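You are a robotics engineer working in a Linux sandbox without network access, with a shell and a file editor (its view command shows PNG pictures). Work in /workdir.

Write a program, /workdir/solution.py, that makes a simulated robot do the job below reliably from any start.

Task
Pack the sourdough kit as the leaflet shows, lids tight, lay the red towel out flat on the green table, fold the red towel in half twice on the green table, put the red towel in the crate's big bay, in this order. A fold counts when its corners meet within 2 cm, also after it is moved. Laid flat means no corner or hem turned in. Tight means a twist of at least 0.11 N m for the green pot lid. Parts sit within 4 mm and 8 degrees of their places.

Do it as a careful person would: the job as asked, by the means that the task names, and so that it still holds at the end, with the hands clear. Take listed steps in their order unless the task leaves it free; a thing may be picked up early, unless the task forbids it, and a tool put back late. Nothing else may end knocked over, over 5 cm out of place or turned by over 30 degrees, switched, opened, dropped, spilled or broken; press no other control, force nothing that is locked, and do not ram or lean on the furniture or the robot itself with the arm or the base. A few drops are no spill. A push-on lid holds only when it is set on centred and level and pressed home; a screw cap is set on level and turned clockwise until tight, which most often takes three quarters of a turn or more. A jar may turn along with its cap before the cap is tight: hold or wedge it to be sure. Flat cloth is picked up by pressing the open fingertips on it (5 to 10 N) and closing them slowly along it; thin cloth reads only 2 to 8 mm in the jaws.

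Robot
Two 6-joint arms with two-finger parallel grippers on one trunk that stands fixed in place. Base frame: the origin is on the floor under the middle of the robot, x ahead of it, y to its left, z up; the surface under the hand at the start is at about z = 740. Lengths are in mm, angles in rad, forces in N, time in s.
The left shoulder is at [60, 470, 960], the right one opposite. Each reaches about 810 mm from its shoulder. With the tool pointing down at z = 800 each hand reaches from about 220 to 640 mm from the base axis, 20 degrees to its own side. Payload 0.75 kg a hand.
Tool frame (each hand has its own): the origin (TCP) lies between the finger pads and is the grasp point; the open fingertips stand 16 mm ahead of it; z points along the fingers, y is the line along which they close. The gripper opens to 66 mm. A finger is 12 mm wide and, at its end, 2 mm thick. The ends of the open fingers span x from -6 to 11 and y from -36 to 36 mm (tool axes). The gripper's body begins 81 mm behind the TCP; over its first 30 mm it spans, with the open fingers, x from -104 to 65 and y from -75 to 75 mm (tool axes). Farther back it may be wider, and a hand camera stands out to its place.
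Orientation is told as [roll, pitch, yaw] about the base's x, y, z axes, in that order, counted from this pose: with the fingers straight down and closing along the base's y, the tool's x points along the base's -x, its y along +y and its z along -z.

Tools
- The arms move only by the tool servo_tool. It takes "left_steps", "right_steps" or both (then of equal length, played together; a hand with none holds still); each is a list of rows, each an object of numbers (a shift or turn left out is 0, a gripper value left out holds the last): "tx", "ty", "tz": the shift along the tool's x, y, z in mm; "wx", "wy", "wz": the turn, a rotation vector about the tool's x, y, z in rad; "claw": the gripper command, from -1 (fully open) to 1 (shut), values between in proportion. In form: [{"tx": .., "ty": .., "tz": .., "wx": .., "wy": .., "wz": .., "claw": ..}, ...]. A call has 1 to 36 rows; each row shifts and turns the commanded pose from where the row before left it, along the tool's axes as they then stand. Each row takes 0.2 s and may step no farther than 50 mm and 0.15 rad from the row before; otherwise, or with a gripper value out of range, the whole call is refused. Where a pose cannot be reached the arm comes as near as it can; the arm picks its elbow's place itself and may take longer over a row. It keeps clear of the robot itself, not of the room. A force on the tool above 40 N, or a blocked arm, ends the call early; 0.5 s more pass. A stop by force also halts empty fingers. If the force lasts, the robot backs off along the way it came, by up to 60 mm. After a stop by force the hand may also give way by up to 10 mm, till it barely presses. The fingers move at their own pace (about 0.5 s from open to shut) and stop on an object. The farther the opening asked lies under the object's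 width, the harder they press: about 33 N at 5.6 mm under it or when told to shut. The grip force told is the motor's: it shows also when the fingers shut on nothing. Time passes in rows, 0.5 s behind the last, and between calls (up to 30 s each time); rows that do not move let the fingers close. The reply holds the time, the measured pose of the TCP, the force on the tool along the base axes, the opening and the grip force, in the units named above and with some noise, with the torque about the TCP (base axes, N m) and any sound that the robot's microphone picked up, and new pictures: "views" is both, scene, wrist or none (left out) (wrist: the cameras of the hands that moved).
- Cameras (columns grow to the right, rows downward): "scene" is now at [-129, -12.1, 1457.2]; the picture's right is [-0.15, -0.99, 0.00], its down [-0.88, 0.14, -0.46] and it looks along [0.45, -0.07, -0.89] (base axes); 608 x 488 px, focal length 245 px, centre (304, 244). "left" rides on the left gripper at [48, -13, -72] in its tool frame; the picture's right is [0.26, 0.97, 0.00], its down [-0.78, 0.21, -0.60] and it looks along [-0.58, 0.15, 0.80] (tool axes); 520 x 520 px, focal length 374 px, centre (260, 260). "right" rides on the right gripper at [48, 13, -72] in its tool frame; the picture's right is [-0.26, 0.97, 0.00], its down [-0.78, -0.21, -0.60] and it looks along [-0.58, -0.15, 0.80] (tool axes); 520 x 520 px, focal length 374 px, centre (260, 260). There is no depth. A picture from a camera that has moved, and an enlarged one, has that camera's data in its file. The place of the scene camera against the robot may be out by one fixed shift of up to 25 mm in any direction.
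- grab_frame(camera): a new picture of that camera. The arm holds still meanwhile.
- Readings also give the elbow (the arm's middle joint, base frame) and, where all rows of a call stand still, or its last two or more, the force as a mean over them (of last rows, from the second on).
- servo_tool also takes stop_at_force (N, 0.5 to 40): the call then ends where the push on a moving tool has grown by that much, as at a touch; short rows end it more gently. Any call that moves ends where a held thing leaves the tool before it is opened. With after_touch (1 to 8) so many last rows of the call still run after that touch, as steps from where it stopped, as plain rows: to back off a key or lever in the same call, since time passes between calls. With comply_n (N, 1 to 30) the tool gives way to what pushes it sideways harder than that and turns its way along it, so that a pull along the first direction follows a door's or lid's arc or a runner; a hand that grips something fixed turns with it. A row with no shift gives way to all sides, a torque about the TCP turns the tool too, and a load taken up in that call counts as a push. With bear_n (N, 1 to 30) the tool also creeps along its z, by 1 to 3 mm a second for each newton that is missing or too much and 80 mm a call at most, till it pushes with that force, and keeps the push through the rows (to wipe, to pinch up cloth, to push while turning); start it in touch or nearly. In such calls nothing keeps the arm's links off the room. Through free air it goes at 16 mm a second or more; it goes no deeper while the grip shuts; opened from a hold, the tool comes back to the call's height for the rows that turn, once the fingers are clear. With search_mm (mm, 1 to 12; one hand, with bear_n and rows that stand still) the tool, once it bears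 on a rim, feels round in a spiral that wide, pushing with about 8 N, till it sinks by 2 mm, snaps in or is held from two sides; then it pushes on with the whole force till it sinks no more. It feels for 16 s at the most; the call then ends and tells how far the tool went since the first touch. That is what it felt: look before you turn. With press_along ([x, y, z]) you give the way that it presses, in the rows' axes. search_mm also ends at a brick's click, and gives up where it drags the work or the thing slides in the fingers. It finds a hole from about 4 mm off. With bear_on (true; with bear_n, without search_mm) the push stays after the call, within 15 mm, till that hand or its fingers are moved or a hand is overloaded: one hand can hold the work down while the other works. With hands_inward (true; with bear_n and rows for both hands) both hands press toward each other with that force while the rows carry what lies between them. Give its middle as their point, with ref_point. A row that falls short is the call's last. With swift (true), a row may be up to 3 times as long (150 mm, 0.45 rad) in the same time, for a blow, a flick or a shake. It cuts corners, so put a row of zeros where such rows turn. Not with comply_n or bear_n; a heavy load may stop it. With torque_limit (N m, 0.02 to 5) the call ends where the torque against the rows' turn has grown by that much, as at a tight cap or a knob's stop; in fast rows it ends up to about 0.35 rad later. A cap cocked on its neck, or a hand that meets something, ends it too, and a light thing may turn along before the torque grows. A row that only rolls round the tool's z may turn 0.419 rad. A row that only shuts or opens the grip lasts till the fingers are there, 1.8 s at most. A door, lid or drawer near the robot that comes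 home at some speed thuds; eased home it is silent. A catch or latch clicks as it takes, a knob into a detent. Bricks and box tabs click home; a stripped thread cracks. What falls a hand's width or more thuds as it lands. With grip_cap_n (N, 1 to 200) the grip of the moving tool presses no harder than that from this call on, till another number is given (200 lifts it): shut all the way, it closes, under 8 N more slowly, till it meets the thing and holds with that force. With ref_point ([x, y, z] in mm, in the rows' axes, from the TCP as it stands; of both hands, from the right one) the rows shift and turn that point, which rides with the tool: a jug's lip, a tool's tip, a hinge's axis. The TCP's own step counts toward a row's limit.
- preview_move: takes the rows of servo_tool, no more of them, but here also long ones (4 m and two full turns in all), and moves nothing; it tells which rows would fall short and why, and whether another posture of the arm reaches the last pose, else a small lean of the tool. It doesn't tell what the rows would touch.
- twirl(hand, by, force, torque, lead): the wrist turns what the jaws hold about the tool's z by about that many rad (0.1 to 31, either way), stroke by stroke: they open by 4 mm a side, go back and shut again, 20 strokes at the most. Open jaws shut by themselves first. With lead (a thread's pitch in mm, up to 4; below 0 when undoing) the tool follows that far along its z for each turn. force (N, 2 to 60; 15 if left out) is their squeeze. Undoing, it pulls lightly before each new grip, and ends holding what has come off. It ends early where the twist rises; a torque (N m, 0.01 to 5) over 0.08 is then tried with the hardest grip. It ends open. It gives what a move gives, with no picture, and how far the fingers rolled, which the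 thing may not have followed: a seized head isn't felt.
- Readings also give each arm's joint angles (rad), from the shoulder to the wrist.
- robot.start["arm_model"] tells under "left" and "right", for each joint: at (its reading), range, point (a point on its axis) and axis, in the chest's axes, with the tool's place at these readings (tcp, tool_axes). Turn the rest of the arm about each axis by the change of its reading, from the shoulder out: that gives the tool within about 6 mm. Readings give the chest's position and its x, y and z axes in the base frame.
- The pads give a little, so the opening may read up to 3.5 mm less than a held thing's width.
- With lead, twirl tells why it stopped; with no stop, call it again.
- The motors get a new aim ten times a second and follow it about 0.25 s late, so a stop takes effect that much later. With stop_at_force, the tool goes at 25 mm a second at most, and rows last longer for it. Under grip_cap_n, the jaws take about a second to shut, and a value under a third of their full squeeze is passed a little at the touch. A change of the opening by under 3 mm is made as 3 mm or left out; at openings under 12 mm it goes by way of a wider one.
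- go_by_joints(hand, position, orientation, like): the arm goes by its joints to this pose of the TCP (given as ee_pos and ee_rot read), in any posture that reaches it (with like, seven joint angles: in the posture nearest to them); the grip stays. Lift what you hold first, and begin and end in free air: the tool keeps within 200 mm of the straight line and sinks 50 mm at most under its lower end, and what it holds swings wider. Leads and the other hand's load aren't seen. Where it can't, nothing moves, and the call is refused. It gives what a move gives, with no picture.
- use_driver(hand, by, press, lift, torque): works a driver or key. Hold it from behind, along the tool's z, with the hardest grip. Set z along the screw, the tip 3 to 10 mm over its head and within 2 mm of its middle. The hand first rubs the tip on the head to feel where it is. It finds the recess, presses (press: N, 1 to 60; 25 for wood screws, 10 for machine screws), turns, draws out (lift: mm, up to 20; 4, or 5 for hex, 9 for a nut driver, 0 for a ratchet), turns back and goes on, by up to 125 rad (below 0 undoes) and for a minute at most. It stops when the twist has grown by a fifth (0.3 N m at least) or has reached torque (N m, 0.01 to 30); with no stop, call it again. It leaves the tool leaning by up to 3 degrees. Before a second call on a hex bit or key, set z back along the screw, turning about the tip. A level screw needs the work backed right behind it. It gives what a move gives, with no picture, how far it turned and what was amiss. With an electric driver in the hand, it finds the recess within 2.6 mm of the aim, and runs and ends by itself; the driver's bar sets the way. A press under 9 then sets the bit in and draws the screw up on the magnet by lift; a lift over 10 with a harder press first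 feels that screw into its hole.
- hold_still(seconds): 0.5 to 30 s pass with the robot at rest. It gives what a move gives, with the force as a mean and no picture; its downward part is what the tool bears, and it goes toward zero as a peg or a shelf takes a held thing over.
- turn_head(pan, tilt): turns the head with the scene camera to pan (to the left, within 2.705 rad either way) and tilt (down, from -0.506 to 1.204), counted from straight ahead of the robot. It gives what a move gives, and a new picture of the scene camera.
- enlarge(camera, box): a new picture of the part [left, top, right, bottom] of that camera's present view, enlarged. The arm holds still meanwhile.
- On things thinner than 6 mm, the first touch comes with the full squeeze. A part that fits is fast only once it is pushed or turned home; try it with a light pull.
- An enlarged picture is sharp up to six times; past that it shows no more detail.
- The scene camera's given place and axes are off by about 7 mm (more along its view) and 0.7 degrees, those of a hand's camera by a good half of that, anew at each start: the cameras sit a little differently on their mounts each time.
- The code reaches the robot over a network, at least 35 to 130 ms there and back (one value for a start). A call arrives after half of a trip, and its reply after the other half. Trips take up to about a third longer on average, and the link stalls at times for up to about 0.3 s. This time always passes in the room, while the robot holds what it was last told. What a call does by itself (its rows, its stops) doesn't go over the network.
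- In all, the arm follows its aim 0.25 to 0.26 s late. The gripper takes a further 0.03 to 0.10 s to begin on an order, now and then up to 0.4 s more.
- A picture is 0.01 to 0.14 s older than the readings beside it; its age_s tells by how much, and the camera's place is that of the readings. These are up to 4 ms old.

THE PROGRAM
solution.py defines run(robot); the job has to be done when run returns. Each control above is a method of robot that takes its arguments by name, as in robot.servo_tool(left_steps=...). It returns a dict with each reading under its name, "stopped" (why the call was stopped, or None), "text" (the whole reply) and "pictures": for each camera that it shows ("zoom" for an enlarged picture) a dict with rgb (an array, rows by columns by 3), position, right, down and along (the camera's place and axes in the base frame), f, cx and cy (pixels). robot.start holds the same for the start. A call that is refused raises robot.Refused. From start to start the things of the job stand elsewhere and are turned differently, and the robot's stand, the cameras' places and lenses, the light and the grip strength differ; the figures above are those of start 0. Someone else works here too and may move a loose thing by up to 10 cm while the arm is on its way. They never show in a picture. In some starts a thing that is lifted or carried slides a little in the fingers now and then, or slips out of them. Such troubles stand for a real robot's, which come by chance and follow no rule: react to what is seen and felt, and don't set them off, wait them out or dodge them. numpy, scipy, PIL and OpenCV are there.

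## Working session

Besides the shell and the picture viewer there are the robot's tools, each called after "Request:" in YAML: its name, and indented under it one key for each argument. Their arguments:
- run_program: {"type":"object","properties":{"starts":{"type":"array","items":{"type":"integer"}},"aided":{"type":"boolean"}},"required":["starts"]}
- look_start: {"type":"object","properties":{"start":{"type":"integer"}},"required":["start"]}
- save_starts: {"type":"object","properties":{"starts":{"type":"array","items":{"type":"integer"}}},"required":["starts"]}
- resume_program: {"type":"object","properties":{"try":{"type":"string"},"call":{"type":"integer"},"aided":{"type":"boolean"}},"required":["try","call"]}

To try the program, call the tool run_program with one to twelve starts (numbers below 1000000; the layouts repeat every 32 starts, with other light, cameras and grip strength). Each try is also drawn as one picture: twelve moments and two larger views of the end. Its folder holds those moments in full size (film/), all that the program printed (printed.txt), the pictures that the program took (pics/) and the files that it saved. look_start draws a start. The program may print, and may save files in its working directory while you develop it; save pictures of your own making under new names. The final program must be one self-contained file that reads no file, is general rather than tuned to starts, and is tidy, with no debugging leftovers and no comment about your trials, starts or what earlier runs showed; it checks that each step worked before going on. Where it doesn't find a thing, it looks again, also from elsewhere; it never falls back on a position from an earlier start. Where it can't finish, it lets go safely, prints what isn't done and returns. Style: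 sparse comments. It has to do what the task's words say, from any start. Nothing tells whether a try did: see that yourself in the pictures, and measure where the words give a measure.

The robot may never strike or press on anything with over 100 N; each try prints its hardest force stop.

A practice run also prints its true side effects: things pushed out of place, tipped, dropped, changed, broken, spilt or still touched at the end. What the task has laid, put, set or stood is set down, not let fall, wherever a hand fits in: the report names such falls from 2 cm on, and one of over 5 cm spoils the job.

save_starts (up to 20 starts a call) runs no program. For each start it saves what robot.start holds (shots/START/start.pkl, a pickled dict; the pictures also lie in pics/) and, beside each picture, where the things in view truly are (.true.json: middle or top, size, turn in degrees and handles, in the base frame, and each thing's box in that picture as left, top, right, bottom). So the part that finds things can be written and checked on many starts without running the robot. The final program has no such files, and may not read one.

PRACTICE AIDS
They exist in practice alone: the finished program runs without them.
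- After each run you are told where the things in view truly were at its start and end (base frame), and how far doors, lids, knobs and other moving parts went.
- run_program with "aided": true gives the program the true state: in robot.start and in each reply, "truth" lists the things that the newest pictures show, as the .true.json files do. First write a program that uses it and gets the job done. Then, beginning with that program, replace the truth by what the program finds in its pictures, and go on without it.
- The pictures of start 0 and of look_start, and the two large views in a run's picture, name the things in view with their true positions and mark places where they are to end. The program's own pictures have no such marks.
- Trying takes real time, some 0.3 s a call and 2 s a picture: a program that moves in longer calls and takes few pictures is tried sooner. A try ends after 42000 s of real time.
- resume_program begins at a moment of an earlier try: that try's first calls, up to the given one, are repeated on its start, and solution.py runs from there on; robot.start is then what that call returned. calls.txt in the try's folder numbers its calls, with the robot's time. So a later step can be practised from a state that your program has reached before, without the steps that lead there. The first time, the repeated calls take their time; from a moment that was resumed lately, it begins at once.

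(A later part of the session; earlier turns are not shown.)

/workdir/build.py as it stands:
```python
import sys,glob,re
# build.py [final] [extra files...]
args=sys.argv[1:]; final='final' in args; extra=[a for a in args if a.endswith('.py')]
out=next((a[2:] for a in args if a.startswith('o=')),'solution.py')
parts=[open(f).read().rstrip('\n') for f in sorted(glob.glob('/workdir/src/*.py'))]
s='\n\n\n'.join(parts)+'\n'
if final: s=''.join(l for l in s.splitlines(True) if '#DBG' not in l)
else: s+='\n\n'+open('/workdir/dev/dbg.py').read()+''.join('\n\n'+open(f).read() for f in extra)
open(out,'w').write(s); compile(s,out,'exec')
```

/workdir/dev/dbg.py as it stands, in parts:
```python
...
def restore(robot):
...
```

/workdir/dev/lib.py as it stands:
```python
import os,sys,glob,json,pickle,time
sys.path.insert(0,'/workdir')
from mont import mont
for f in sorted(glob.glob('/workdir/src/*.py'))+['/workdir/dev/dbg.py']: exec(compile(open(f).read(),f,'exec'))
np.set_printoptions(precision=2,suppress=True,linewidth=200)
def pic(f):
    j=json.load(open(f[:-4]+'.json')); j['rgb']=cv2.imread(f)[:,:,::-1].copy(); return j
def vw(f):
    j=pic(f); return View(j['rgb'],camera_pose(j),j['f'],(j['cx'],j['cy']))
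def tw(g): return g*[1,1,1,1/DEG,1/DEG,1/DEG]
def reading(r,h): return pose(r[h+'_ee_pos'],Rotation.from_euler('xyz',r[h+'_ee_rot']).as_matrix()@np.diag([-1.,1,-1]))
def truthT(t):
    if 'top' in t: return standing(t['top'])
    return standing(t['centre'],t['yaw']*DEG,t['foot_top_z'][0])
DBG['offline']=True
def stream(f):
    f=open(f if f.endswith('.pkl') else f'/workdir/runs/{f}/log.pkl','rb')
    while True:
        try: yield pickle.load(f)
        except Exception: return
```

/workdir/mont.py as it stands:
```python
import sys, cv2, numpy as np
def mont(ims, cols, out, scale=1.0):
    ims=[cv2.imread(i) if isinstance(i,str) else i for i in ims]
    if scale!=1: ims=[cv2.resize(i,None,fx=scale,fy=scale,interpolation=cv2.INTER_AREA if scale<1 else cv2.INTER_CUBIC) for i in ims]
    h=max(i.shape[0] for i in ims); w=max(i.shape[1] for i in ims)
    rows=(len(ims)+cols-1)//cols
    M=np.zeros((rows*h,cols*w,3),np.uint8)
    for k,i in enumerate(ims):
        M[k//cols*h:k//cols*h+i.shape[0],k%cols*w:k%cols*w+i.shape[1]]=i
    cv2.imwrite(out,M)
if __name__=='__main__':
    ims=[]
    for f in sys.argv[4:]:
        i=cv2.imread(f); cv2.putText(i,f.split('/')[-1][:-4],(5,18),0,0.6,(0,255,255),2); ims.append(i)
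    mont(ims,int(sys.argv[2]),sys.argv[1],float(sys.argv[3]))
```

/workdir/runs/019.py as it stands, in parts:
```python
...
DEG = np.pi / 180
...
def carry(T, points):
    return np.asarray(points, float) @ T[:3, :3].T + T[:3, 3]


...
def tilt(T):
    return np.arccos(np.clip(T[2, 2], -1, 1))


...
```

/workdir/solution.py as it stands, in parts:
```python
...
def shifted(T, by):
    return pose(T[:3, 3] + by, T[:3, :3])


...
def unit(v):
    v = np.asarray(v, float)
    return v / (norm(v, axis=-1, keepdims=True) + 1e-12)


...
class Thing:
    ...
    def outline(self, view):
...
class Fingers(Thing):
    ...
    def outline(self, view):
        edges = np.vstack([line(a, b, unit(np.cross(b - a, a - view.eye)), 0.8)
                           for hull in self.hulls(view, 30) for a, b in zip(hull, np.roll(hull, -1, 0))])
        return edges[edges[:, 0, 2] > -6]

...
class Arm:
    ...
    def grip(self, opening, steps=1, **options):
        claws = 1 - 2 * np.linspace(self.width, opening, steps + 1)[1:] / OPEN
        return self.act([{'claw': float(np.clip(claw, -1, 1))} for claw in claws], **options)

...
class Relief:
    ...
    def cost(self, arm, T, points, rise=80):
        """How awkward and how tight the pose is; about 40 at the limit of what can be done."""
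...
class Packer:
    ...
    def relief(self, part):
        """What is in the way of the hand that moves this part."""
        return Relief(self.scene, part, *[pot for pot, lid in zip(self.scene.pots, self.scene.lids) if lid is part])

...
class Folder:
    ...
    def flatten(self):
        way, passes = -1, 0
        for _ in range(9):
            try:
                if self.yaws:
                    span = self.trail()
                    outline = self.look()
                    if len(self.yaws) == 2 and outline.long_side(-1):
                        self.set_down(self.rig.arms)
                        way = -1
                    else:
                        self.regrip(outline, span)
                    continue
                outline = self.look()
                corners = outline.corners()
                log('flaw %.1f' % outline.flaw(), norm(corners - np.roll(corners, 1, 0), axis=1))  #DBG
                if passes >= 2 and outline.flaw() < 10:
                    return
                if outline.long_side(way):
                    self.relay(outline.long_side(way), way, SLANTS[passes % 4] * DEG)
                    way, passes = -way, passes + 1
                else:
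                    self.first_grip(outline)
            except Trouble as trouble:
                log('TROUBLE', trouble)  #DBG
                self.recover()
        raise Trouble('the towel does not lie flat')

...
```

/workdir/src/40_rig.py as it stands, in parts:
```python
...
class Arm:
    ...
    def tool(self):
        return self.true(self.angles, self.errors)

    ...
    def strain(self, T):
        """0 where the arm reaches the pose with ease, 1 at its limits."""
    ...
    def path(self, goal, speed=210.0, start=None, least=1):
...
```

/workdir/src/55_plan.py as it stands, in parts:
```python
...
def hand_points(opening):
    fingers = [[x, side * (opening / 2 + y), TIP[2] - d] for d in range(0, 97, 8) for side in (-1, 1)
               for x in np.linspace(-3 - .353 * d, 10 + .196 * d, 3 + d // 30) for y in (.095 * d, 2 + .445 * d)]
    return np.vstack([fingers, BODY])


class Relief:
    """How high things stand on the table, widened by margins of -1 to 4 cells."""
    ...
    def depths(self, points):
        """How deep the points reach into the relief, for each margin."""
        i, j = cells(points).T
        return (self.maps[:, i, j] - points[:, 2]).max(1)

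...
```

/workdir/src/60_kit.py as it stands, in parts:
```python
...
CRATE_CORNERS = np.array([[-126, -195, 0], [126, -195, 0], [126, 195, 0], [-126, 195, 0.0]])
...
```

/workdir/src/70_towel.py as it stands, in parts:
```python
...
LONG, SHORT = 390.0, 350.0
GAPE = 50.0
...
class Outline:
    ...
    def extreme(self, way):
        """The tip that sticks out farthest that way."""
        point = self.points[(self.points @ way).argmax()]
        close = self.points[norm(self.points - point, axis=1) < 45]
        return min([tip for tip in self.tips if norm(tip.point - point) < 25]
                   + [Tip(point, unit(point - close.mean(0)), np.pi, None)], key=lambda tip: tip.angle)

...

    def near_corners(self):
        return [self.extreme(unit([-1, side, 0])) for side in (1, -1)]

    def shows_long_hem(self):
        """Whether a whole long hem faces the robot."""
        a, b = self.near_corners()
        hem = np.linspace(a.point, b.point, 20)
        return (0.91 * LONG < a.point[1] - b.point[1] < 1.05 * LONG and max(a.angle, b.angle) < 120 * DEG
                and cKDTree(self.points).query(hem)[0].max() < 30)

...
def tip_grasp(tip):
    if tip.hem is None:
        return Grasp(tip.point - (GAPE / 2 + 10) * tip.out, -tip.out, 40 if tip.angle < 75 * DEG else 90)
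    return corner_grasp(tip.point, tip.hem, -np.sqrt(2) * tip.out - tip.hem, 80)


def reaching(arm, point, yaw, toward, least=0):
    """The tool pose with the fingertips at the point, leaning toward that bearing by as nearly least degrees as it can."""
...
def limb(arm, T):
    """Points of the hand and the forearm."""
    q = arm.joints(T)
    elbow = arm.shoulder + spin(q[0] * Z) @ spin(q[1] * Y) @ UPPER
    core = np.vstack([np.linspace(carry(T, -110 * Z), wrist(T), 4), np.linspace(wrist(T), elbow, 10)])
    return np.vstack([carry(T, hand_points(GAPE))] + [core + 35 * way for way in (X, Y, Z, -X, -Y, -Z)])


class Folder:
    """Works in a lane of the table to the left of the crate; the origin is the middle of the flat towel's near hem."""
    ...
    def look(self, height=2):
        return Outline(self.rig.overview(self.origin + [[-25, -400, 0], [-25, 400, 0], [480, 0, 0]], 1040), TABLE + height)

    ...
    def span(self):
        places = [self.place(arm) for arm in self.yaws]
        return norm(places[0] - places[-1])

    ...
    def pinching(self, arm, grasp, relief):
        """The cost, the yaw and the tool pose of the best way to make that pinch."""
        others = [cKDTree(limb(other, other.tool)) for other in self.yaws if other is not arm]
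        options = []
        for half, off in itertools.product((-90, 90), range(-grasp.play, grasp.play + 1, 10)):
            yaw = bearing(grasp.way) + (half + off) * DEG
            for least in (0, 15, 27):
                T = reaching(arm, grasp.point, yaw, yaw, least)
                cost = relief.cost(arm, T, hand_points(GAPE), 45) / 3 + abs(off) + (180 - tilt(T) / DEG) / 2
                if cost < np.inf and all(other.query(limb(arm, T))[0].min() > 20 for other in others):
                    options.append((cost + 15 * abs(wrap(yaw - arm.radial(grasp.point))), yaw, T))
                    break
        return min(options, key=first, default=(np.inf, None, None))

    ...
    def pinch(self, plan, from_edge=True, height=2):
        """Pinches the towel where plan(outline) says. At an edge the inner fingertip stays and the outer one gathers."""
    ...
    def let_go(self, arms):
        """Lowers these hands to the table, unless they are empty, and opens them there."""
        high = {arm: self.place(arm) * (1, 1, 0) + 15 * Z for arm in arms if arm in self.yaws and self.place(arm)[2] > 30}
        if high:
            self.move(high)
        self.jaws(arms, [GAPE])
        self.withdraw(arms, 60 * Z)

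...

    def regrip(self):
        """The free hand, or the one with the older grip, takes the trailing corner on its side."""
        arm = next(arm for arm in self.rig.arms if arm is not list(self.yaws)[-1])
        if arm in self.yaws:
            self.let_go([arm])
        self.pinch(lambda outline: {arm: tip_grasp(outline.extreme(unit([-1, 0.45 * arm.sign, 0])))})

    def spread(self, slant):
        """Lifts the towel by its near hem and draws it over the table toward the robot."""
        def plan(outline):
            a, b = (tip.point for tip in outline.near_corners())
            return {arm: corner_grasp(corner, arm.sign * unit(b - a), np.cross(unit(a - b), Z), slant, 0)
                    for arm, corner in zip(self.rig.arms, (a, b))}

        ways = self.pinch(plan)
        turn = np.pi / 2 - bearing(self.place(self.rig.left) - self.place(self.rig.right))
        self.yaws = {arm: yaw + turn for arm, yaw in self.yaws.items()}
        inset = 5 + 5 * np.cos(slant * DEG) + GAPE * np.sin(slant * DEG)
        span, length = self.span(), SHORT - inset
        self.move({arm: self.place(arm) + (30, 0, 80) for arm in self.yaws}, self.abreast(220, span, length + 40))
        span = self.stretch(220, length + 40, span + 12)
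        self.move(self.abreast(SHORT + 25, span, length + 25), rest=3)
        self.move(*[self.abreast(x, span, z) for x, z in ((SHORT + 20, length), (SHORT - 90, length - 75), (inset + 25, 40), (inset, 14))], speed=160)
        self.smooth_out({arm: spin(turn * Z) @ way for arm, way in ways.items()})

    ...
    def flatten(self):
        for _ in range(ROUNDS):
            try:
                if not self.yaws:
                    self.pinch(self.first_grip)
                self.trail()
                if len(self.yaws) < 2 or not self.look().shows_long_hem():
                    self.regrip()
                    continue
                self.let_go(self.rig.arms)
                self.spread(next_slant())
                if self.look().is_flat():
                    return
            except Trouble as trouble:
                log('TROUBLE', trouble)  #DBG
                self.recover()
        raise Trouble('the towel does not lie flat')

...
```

View /workdir/v/a.png

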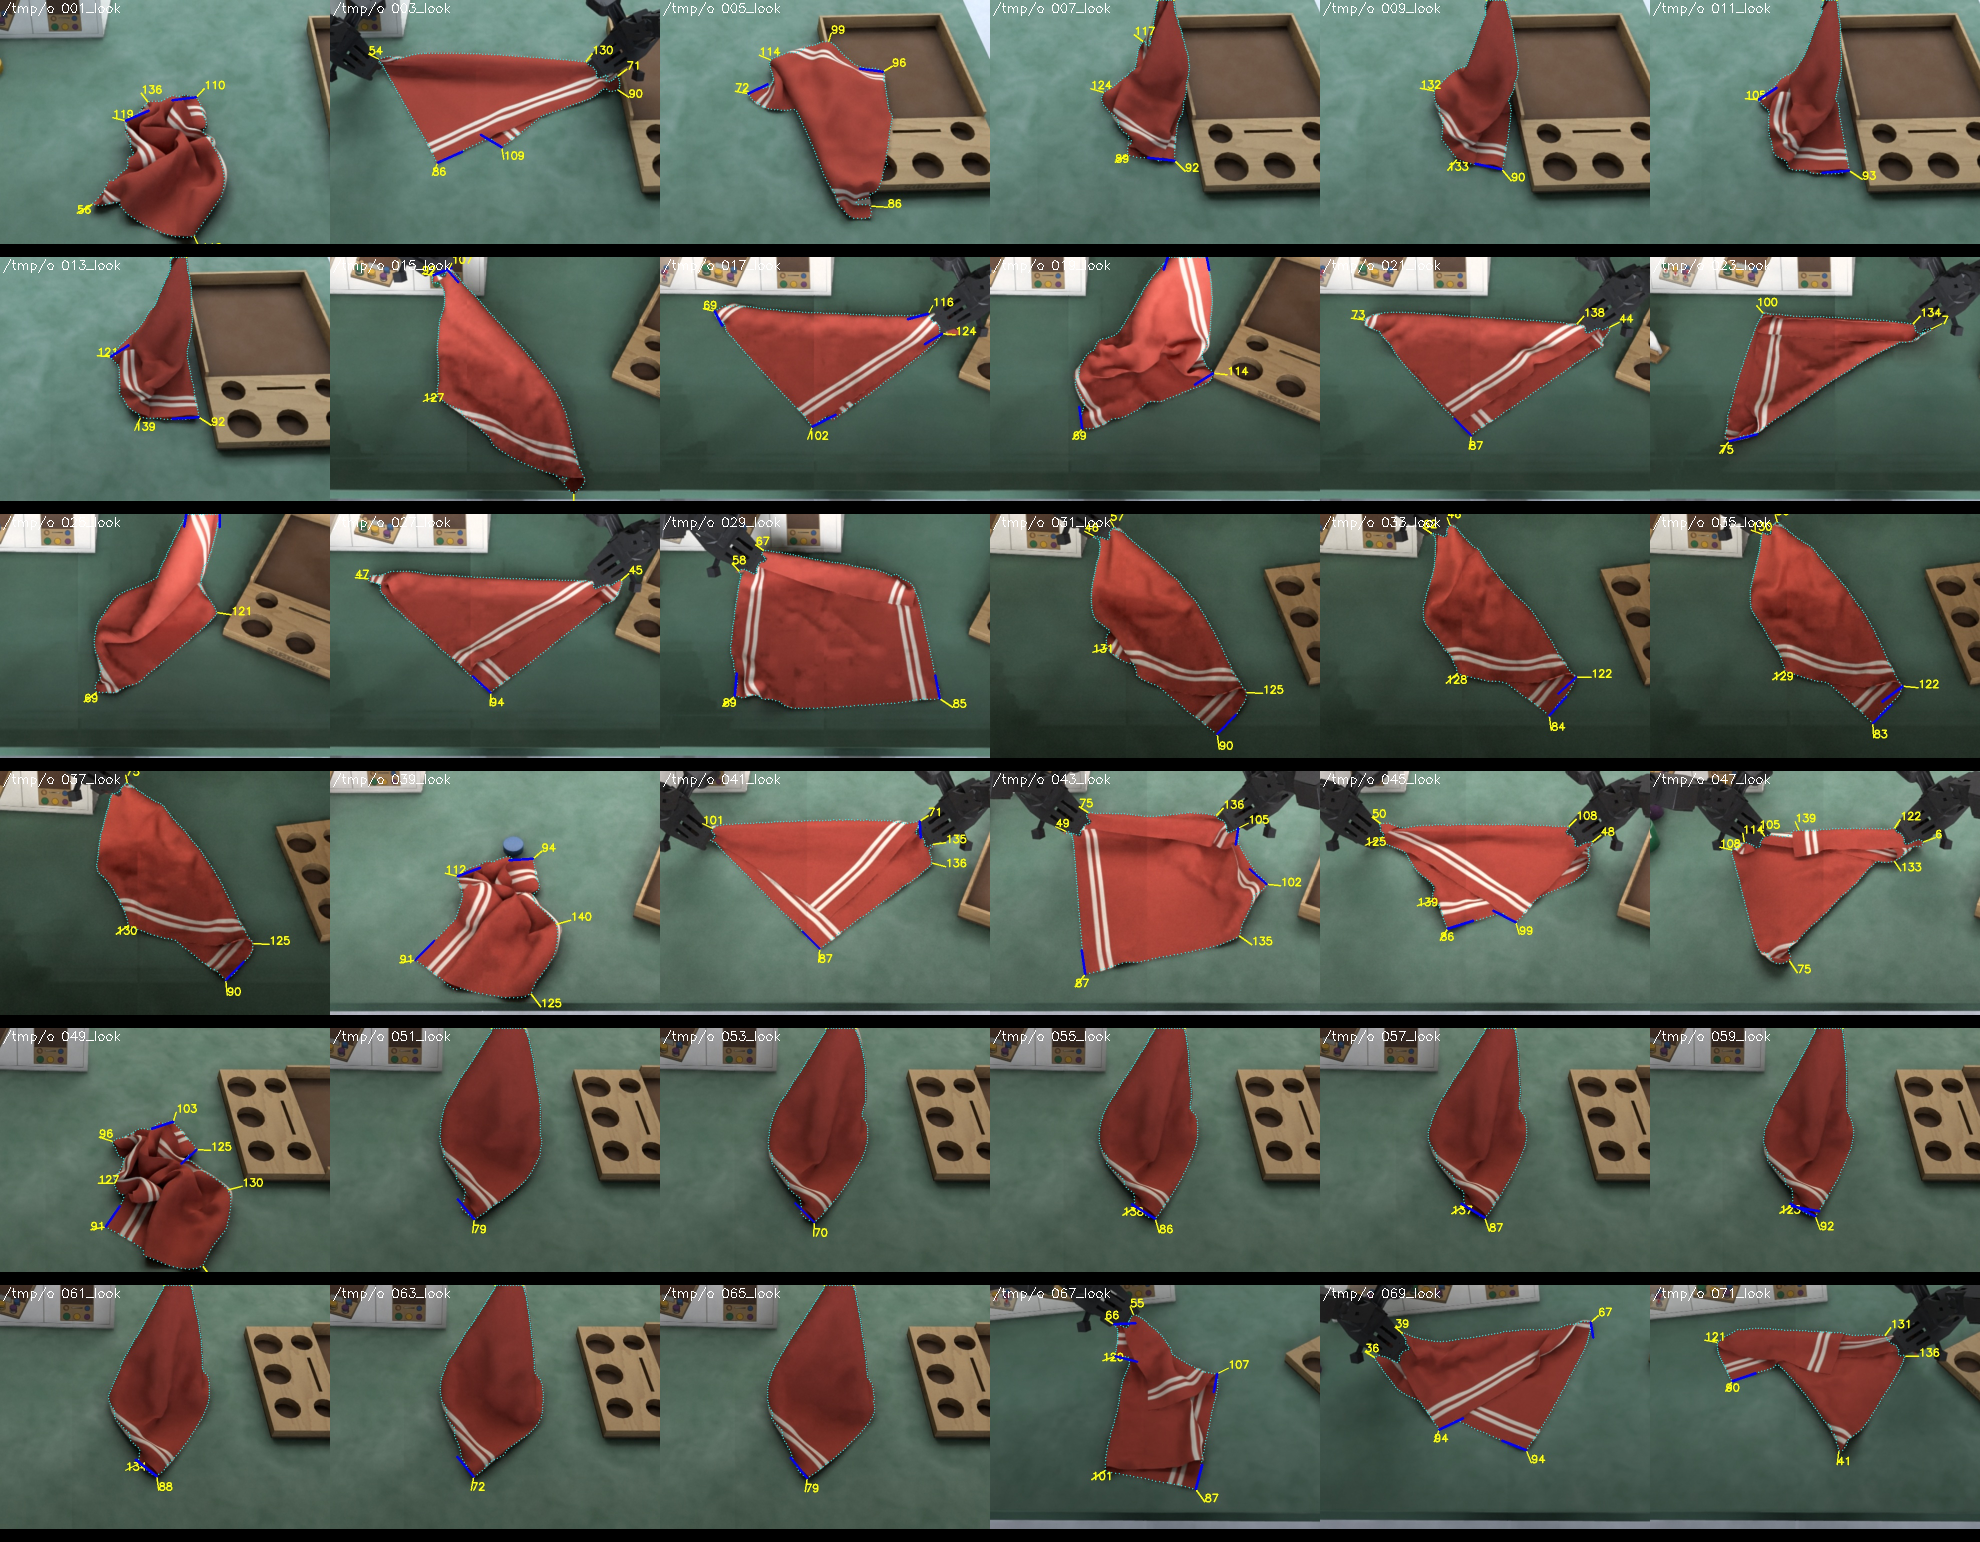

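```bash
cd /workdir && grep -n -e "look area" -e TROUBLE -e moved runs/019_start22/out.txt | sed -n 1,12p | cut -c1-200; cat > dev/t23.py <<'E'
exec(open('/workdir/dev/lib.py').read())
import base64,zlib
def at(d,n):
    global STATE
    f=max(f for f in glob.glob(f'/workdir/runs/{d}/ck_*.pkl') if int(os.path.basename(f)[3:7])<=n)
    STATE=base64.b64encode(zlib.compress(open(f,'rb').read()))
    r=[r for _,_,r,_ in list(stream(d))[:n] if 'left_ee_pos' in r][-1]
    class R:
        start=r
        def hold_still(s,seconds): return r
    return restore(R())[:2]
if __name__=='__main__':
  rig,s=at('019_start22',int(sys.argv[1])); f=Folder(rig,s); f.yaws={rig.right:0}; L=rig.left
  print(rig.right.tool[:3,3],s.crate.T[:3,3],carry(s.crate.T,CRATE_CORNERS),[t.name for t in s.known])
  rel=Relief(s,'towel'); o=cKDTree(limb(rig.right,rig.right.tool))
  for yaw in range(-120,61,20):
    T=reaching(L,np.array([350,-85,742.]),yaw*DEG,yaw*DEG); print(yaw,'%.0f'%(180-tilt(T)/DEG),'%.2f'%L.strain(T),rel.depths(carry(T,hand_points(50))),o.query(limb(L,T))[0].min())
E
python3 dev/t23.py 110
```

```text
36:97 197s   look area 0.334 [([480, -83], 95), ([390, -80], 127), ([308, -63], 91), ([241, -204], 125), ([377, -270], 130), ([462, -230], 124), ([527, -197], 103)]
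40:104 214s   moved True [('right', array([-0.1,  2.8,  0.4]), 1.7, 19, [3.5, 6.1, -3.1])]
41:105 218s   moved True [('right', array([ 1.2,  1.1, -2.9]), 1.7, 59, [-6.9, -7.4, -9.9])]
43:109 218s   look area 0.508 [([800, 31], 103), ([649, 66], 130), ([463, -118], 91), ([802, -173], 87)]
46:110 221s   moved True [('right', array([ 2.3,  2.4, -3.2]), 1.7, 51, [1.6, 0.8, -1.1])]
47:111 226s   moved True [('right', array([-3.6, -3. ,  4.5]), 1.7, 30, [-8.8, -5.0, -2.7])]
48:113 226s   look area 0.540 [([802, -156], 115), ([322, -85], 79), ([802, -228], 96)]
50:113 226s TROUBLE the towel cannot be reached
51:117 233s   moved True [('right', array([ 1.6, -0.2,  0.8]), 1.7, 29, [-10.4, -6.6, -4.7])]
52:118 237s   moved True [('right', array([ 0.8,  2.2, -1.3]), 1.7, 59, [-0.2, -1.4, -5.0])]
54:122 237s   look area 0.489 [([800, 32], 101), ([635, 67], 138), ([416, -91], 72), ([801, -152], 87)]
57:123 240s   moved True [('right', array([ 0.5,  1.4, -0.1]), 1.7, 51, [2.0, 3.0, 3.5])]
[ 235.33   -7.9  1314.03] [ 522.05 -498.85  740.  ] [[ 648.89 -304.4   740.  ]
 [ 396.89 -303.31  740.  ]
 [ 395.21 -693.31  740.  ]
 [ 647.21 -694.39  740.  ]] ['crate']
-120 42 0.80 [2.42 2.42 2.42 2.42 2.42 2.42] 333.8626524715439
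-100 24 0.41 [0.68 0.68 0.68 0.68 0.68 0.68] 292.94428058597555
-80 18 0.53 [0.04 0.04 0.04 0.04 0.04 0.04] 284.4779562754262
-60 18 0.46 [0.04 0.04 0.04 0.04 0.04 0.04] 279.57260786708395
-40 18 0.60 [0.04 0.04 0.04 0.04 0.04 0.04] 280.50714084785
-20 24 0.57 [0.68 0.68 0.68 0.68 0.68 0.68] 284.1462264200724
0 78 1.04 [120.05 120.05 120.05 123.29 123.29 123.29] 422.4489128747399
20 21 1.92 [0.37 0.37 0.37 0.37 0.37 0.37] 304.95579295338445
40 0 2.02 [-2. -2. -2. -2. -2. -2.] 299.4225945571093
60 0 1.99 [-2. -2. -2. -2. -2. -2.] 299.35789019809687
```

```bash
cd /workdir && python3 - <<'E'
p='src/70_towel.py'; s=open(p).read()
s=s.replace("cost = relief.cost(arm, T, hand_points(GAPE), 45) / 3","cost = relief.cost(arm, shifted(T, 6 * Z), hand_points(GAPE), 35) / 3")
a=s.index("    def regrip(self"); b=s.index("    def spread(")
s=s[:a]+'''    def regrip(self, outline):
        """A hand takes the trailing corner on its side: the free hand, or else the one with the older grip.

        Where the towel hangs by a diagonal, that hand holds on toward which the corner's long hem runs."""
        arm, keeper = sorted(self.rig.arms, key=lambda arm: arm is list(self.yaws)[-1])
        if self.span() > LONG:
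            hems = {arm: outline.trailing(arm).hem for arm in (arm, keeper)}
            arm = next((arm for arm, hem in hems.items() if hem is not None and hem[1] * arm.sign < 0), arm)
        if arm in self.yaws:
            self.let_go([arm])
        self.pinch(lambda outline: {arm: tip_grasp(outline.trailing(arm))})

'''+s[b:]
s=s.replace('''    def near_corners(self):''','''    def trailing(self, arm):
        return self.extreme(unit([-1, 0.45 * arm.sign, 0]))

    def near_corners(self):''')
s=s.replace('''                if len(self.yaws) < 2 or not self.look().shows_long_hem():
                    self.regrip()''','''                outline = self.look()
                if len(self.yaws) < 2 or not outline.shows_long_hem():
                    self.regrip(outline)''')
s=s.replace("def spread(self","def lay_out(self").replace("self.spread(","self.lay_out(")
open(p,'w').write(s)
E
python3 dev/mock.py runs/015_start22/ck_0095_clear.pkl 3 1 2>&1 | grep -v -e "moved True" -e look | cut -c1-150 | tail -20; python3 build.py dev/x3.py; cp solution.py runs/021.py
```

```text
span 347.34883452767673 331.71998176587454
pinch left [294.99 115.73 742.  ] yaw -121 lean 0 [ 26.67 -20.64  25.43] 2.5 50.0
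span 403.48487523024176 390.8365494590978
pinch right [324.15  68.32 742.  ] yaw 81 lean 3 [29.15  3.97 32.11] 2.5 50.0
span 330.3414331087394 308.02190036174994
pinch left [328.76 173.77 742.  ] yaw -129 lean 0 [ 25.61 -22.73  24.29] 2.5 50.0
span 461.2297962557978 443.89386242044804
pinch right [359.89  26.86 742.  ] yaw 75 lean 0 [29.34  0.88 31.18] 2.5 50.0
span 335.2746826958248 325.7716674080904
pinch left [317.46 113.32 742.  ] yaw -127 lean 0 [ 25.56 -22.47  26.11] 2.5 50.0
span 414.81806610341505 403.5198586814032
pinch right [347.63  17.96 742.  ] yaw 89 lean 0 [30.11  7.49 30.58] 2.5 50.0
span 330.21713944945486 320.96806267246643
pinch left [310.27 187.01 742.  ] yaw -136 lean 0 [ 23.36 -25.09  23.36] 2.5 50.0
span 439.4792268465057 425.09500796668425
pinch right [355.33  61.59 742.  ] yaw 96 lean 3 [29.2   9.66 31.7 ] 2.5 50.0
span 316.4599583339173 297.15236754650186
pinch left [347.95 161.9  742.  ] yaw 32 lean 0 [ 19.71 -27.89  25.23] 2.5 50.0
TROUBLE the towel does not lie flat
time 375.79999999999114
```

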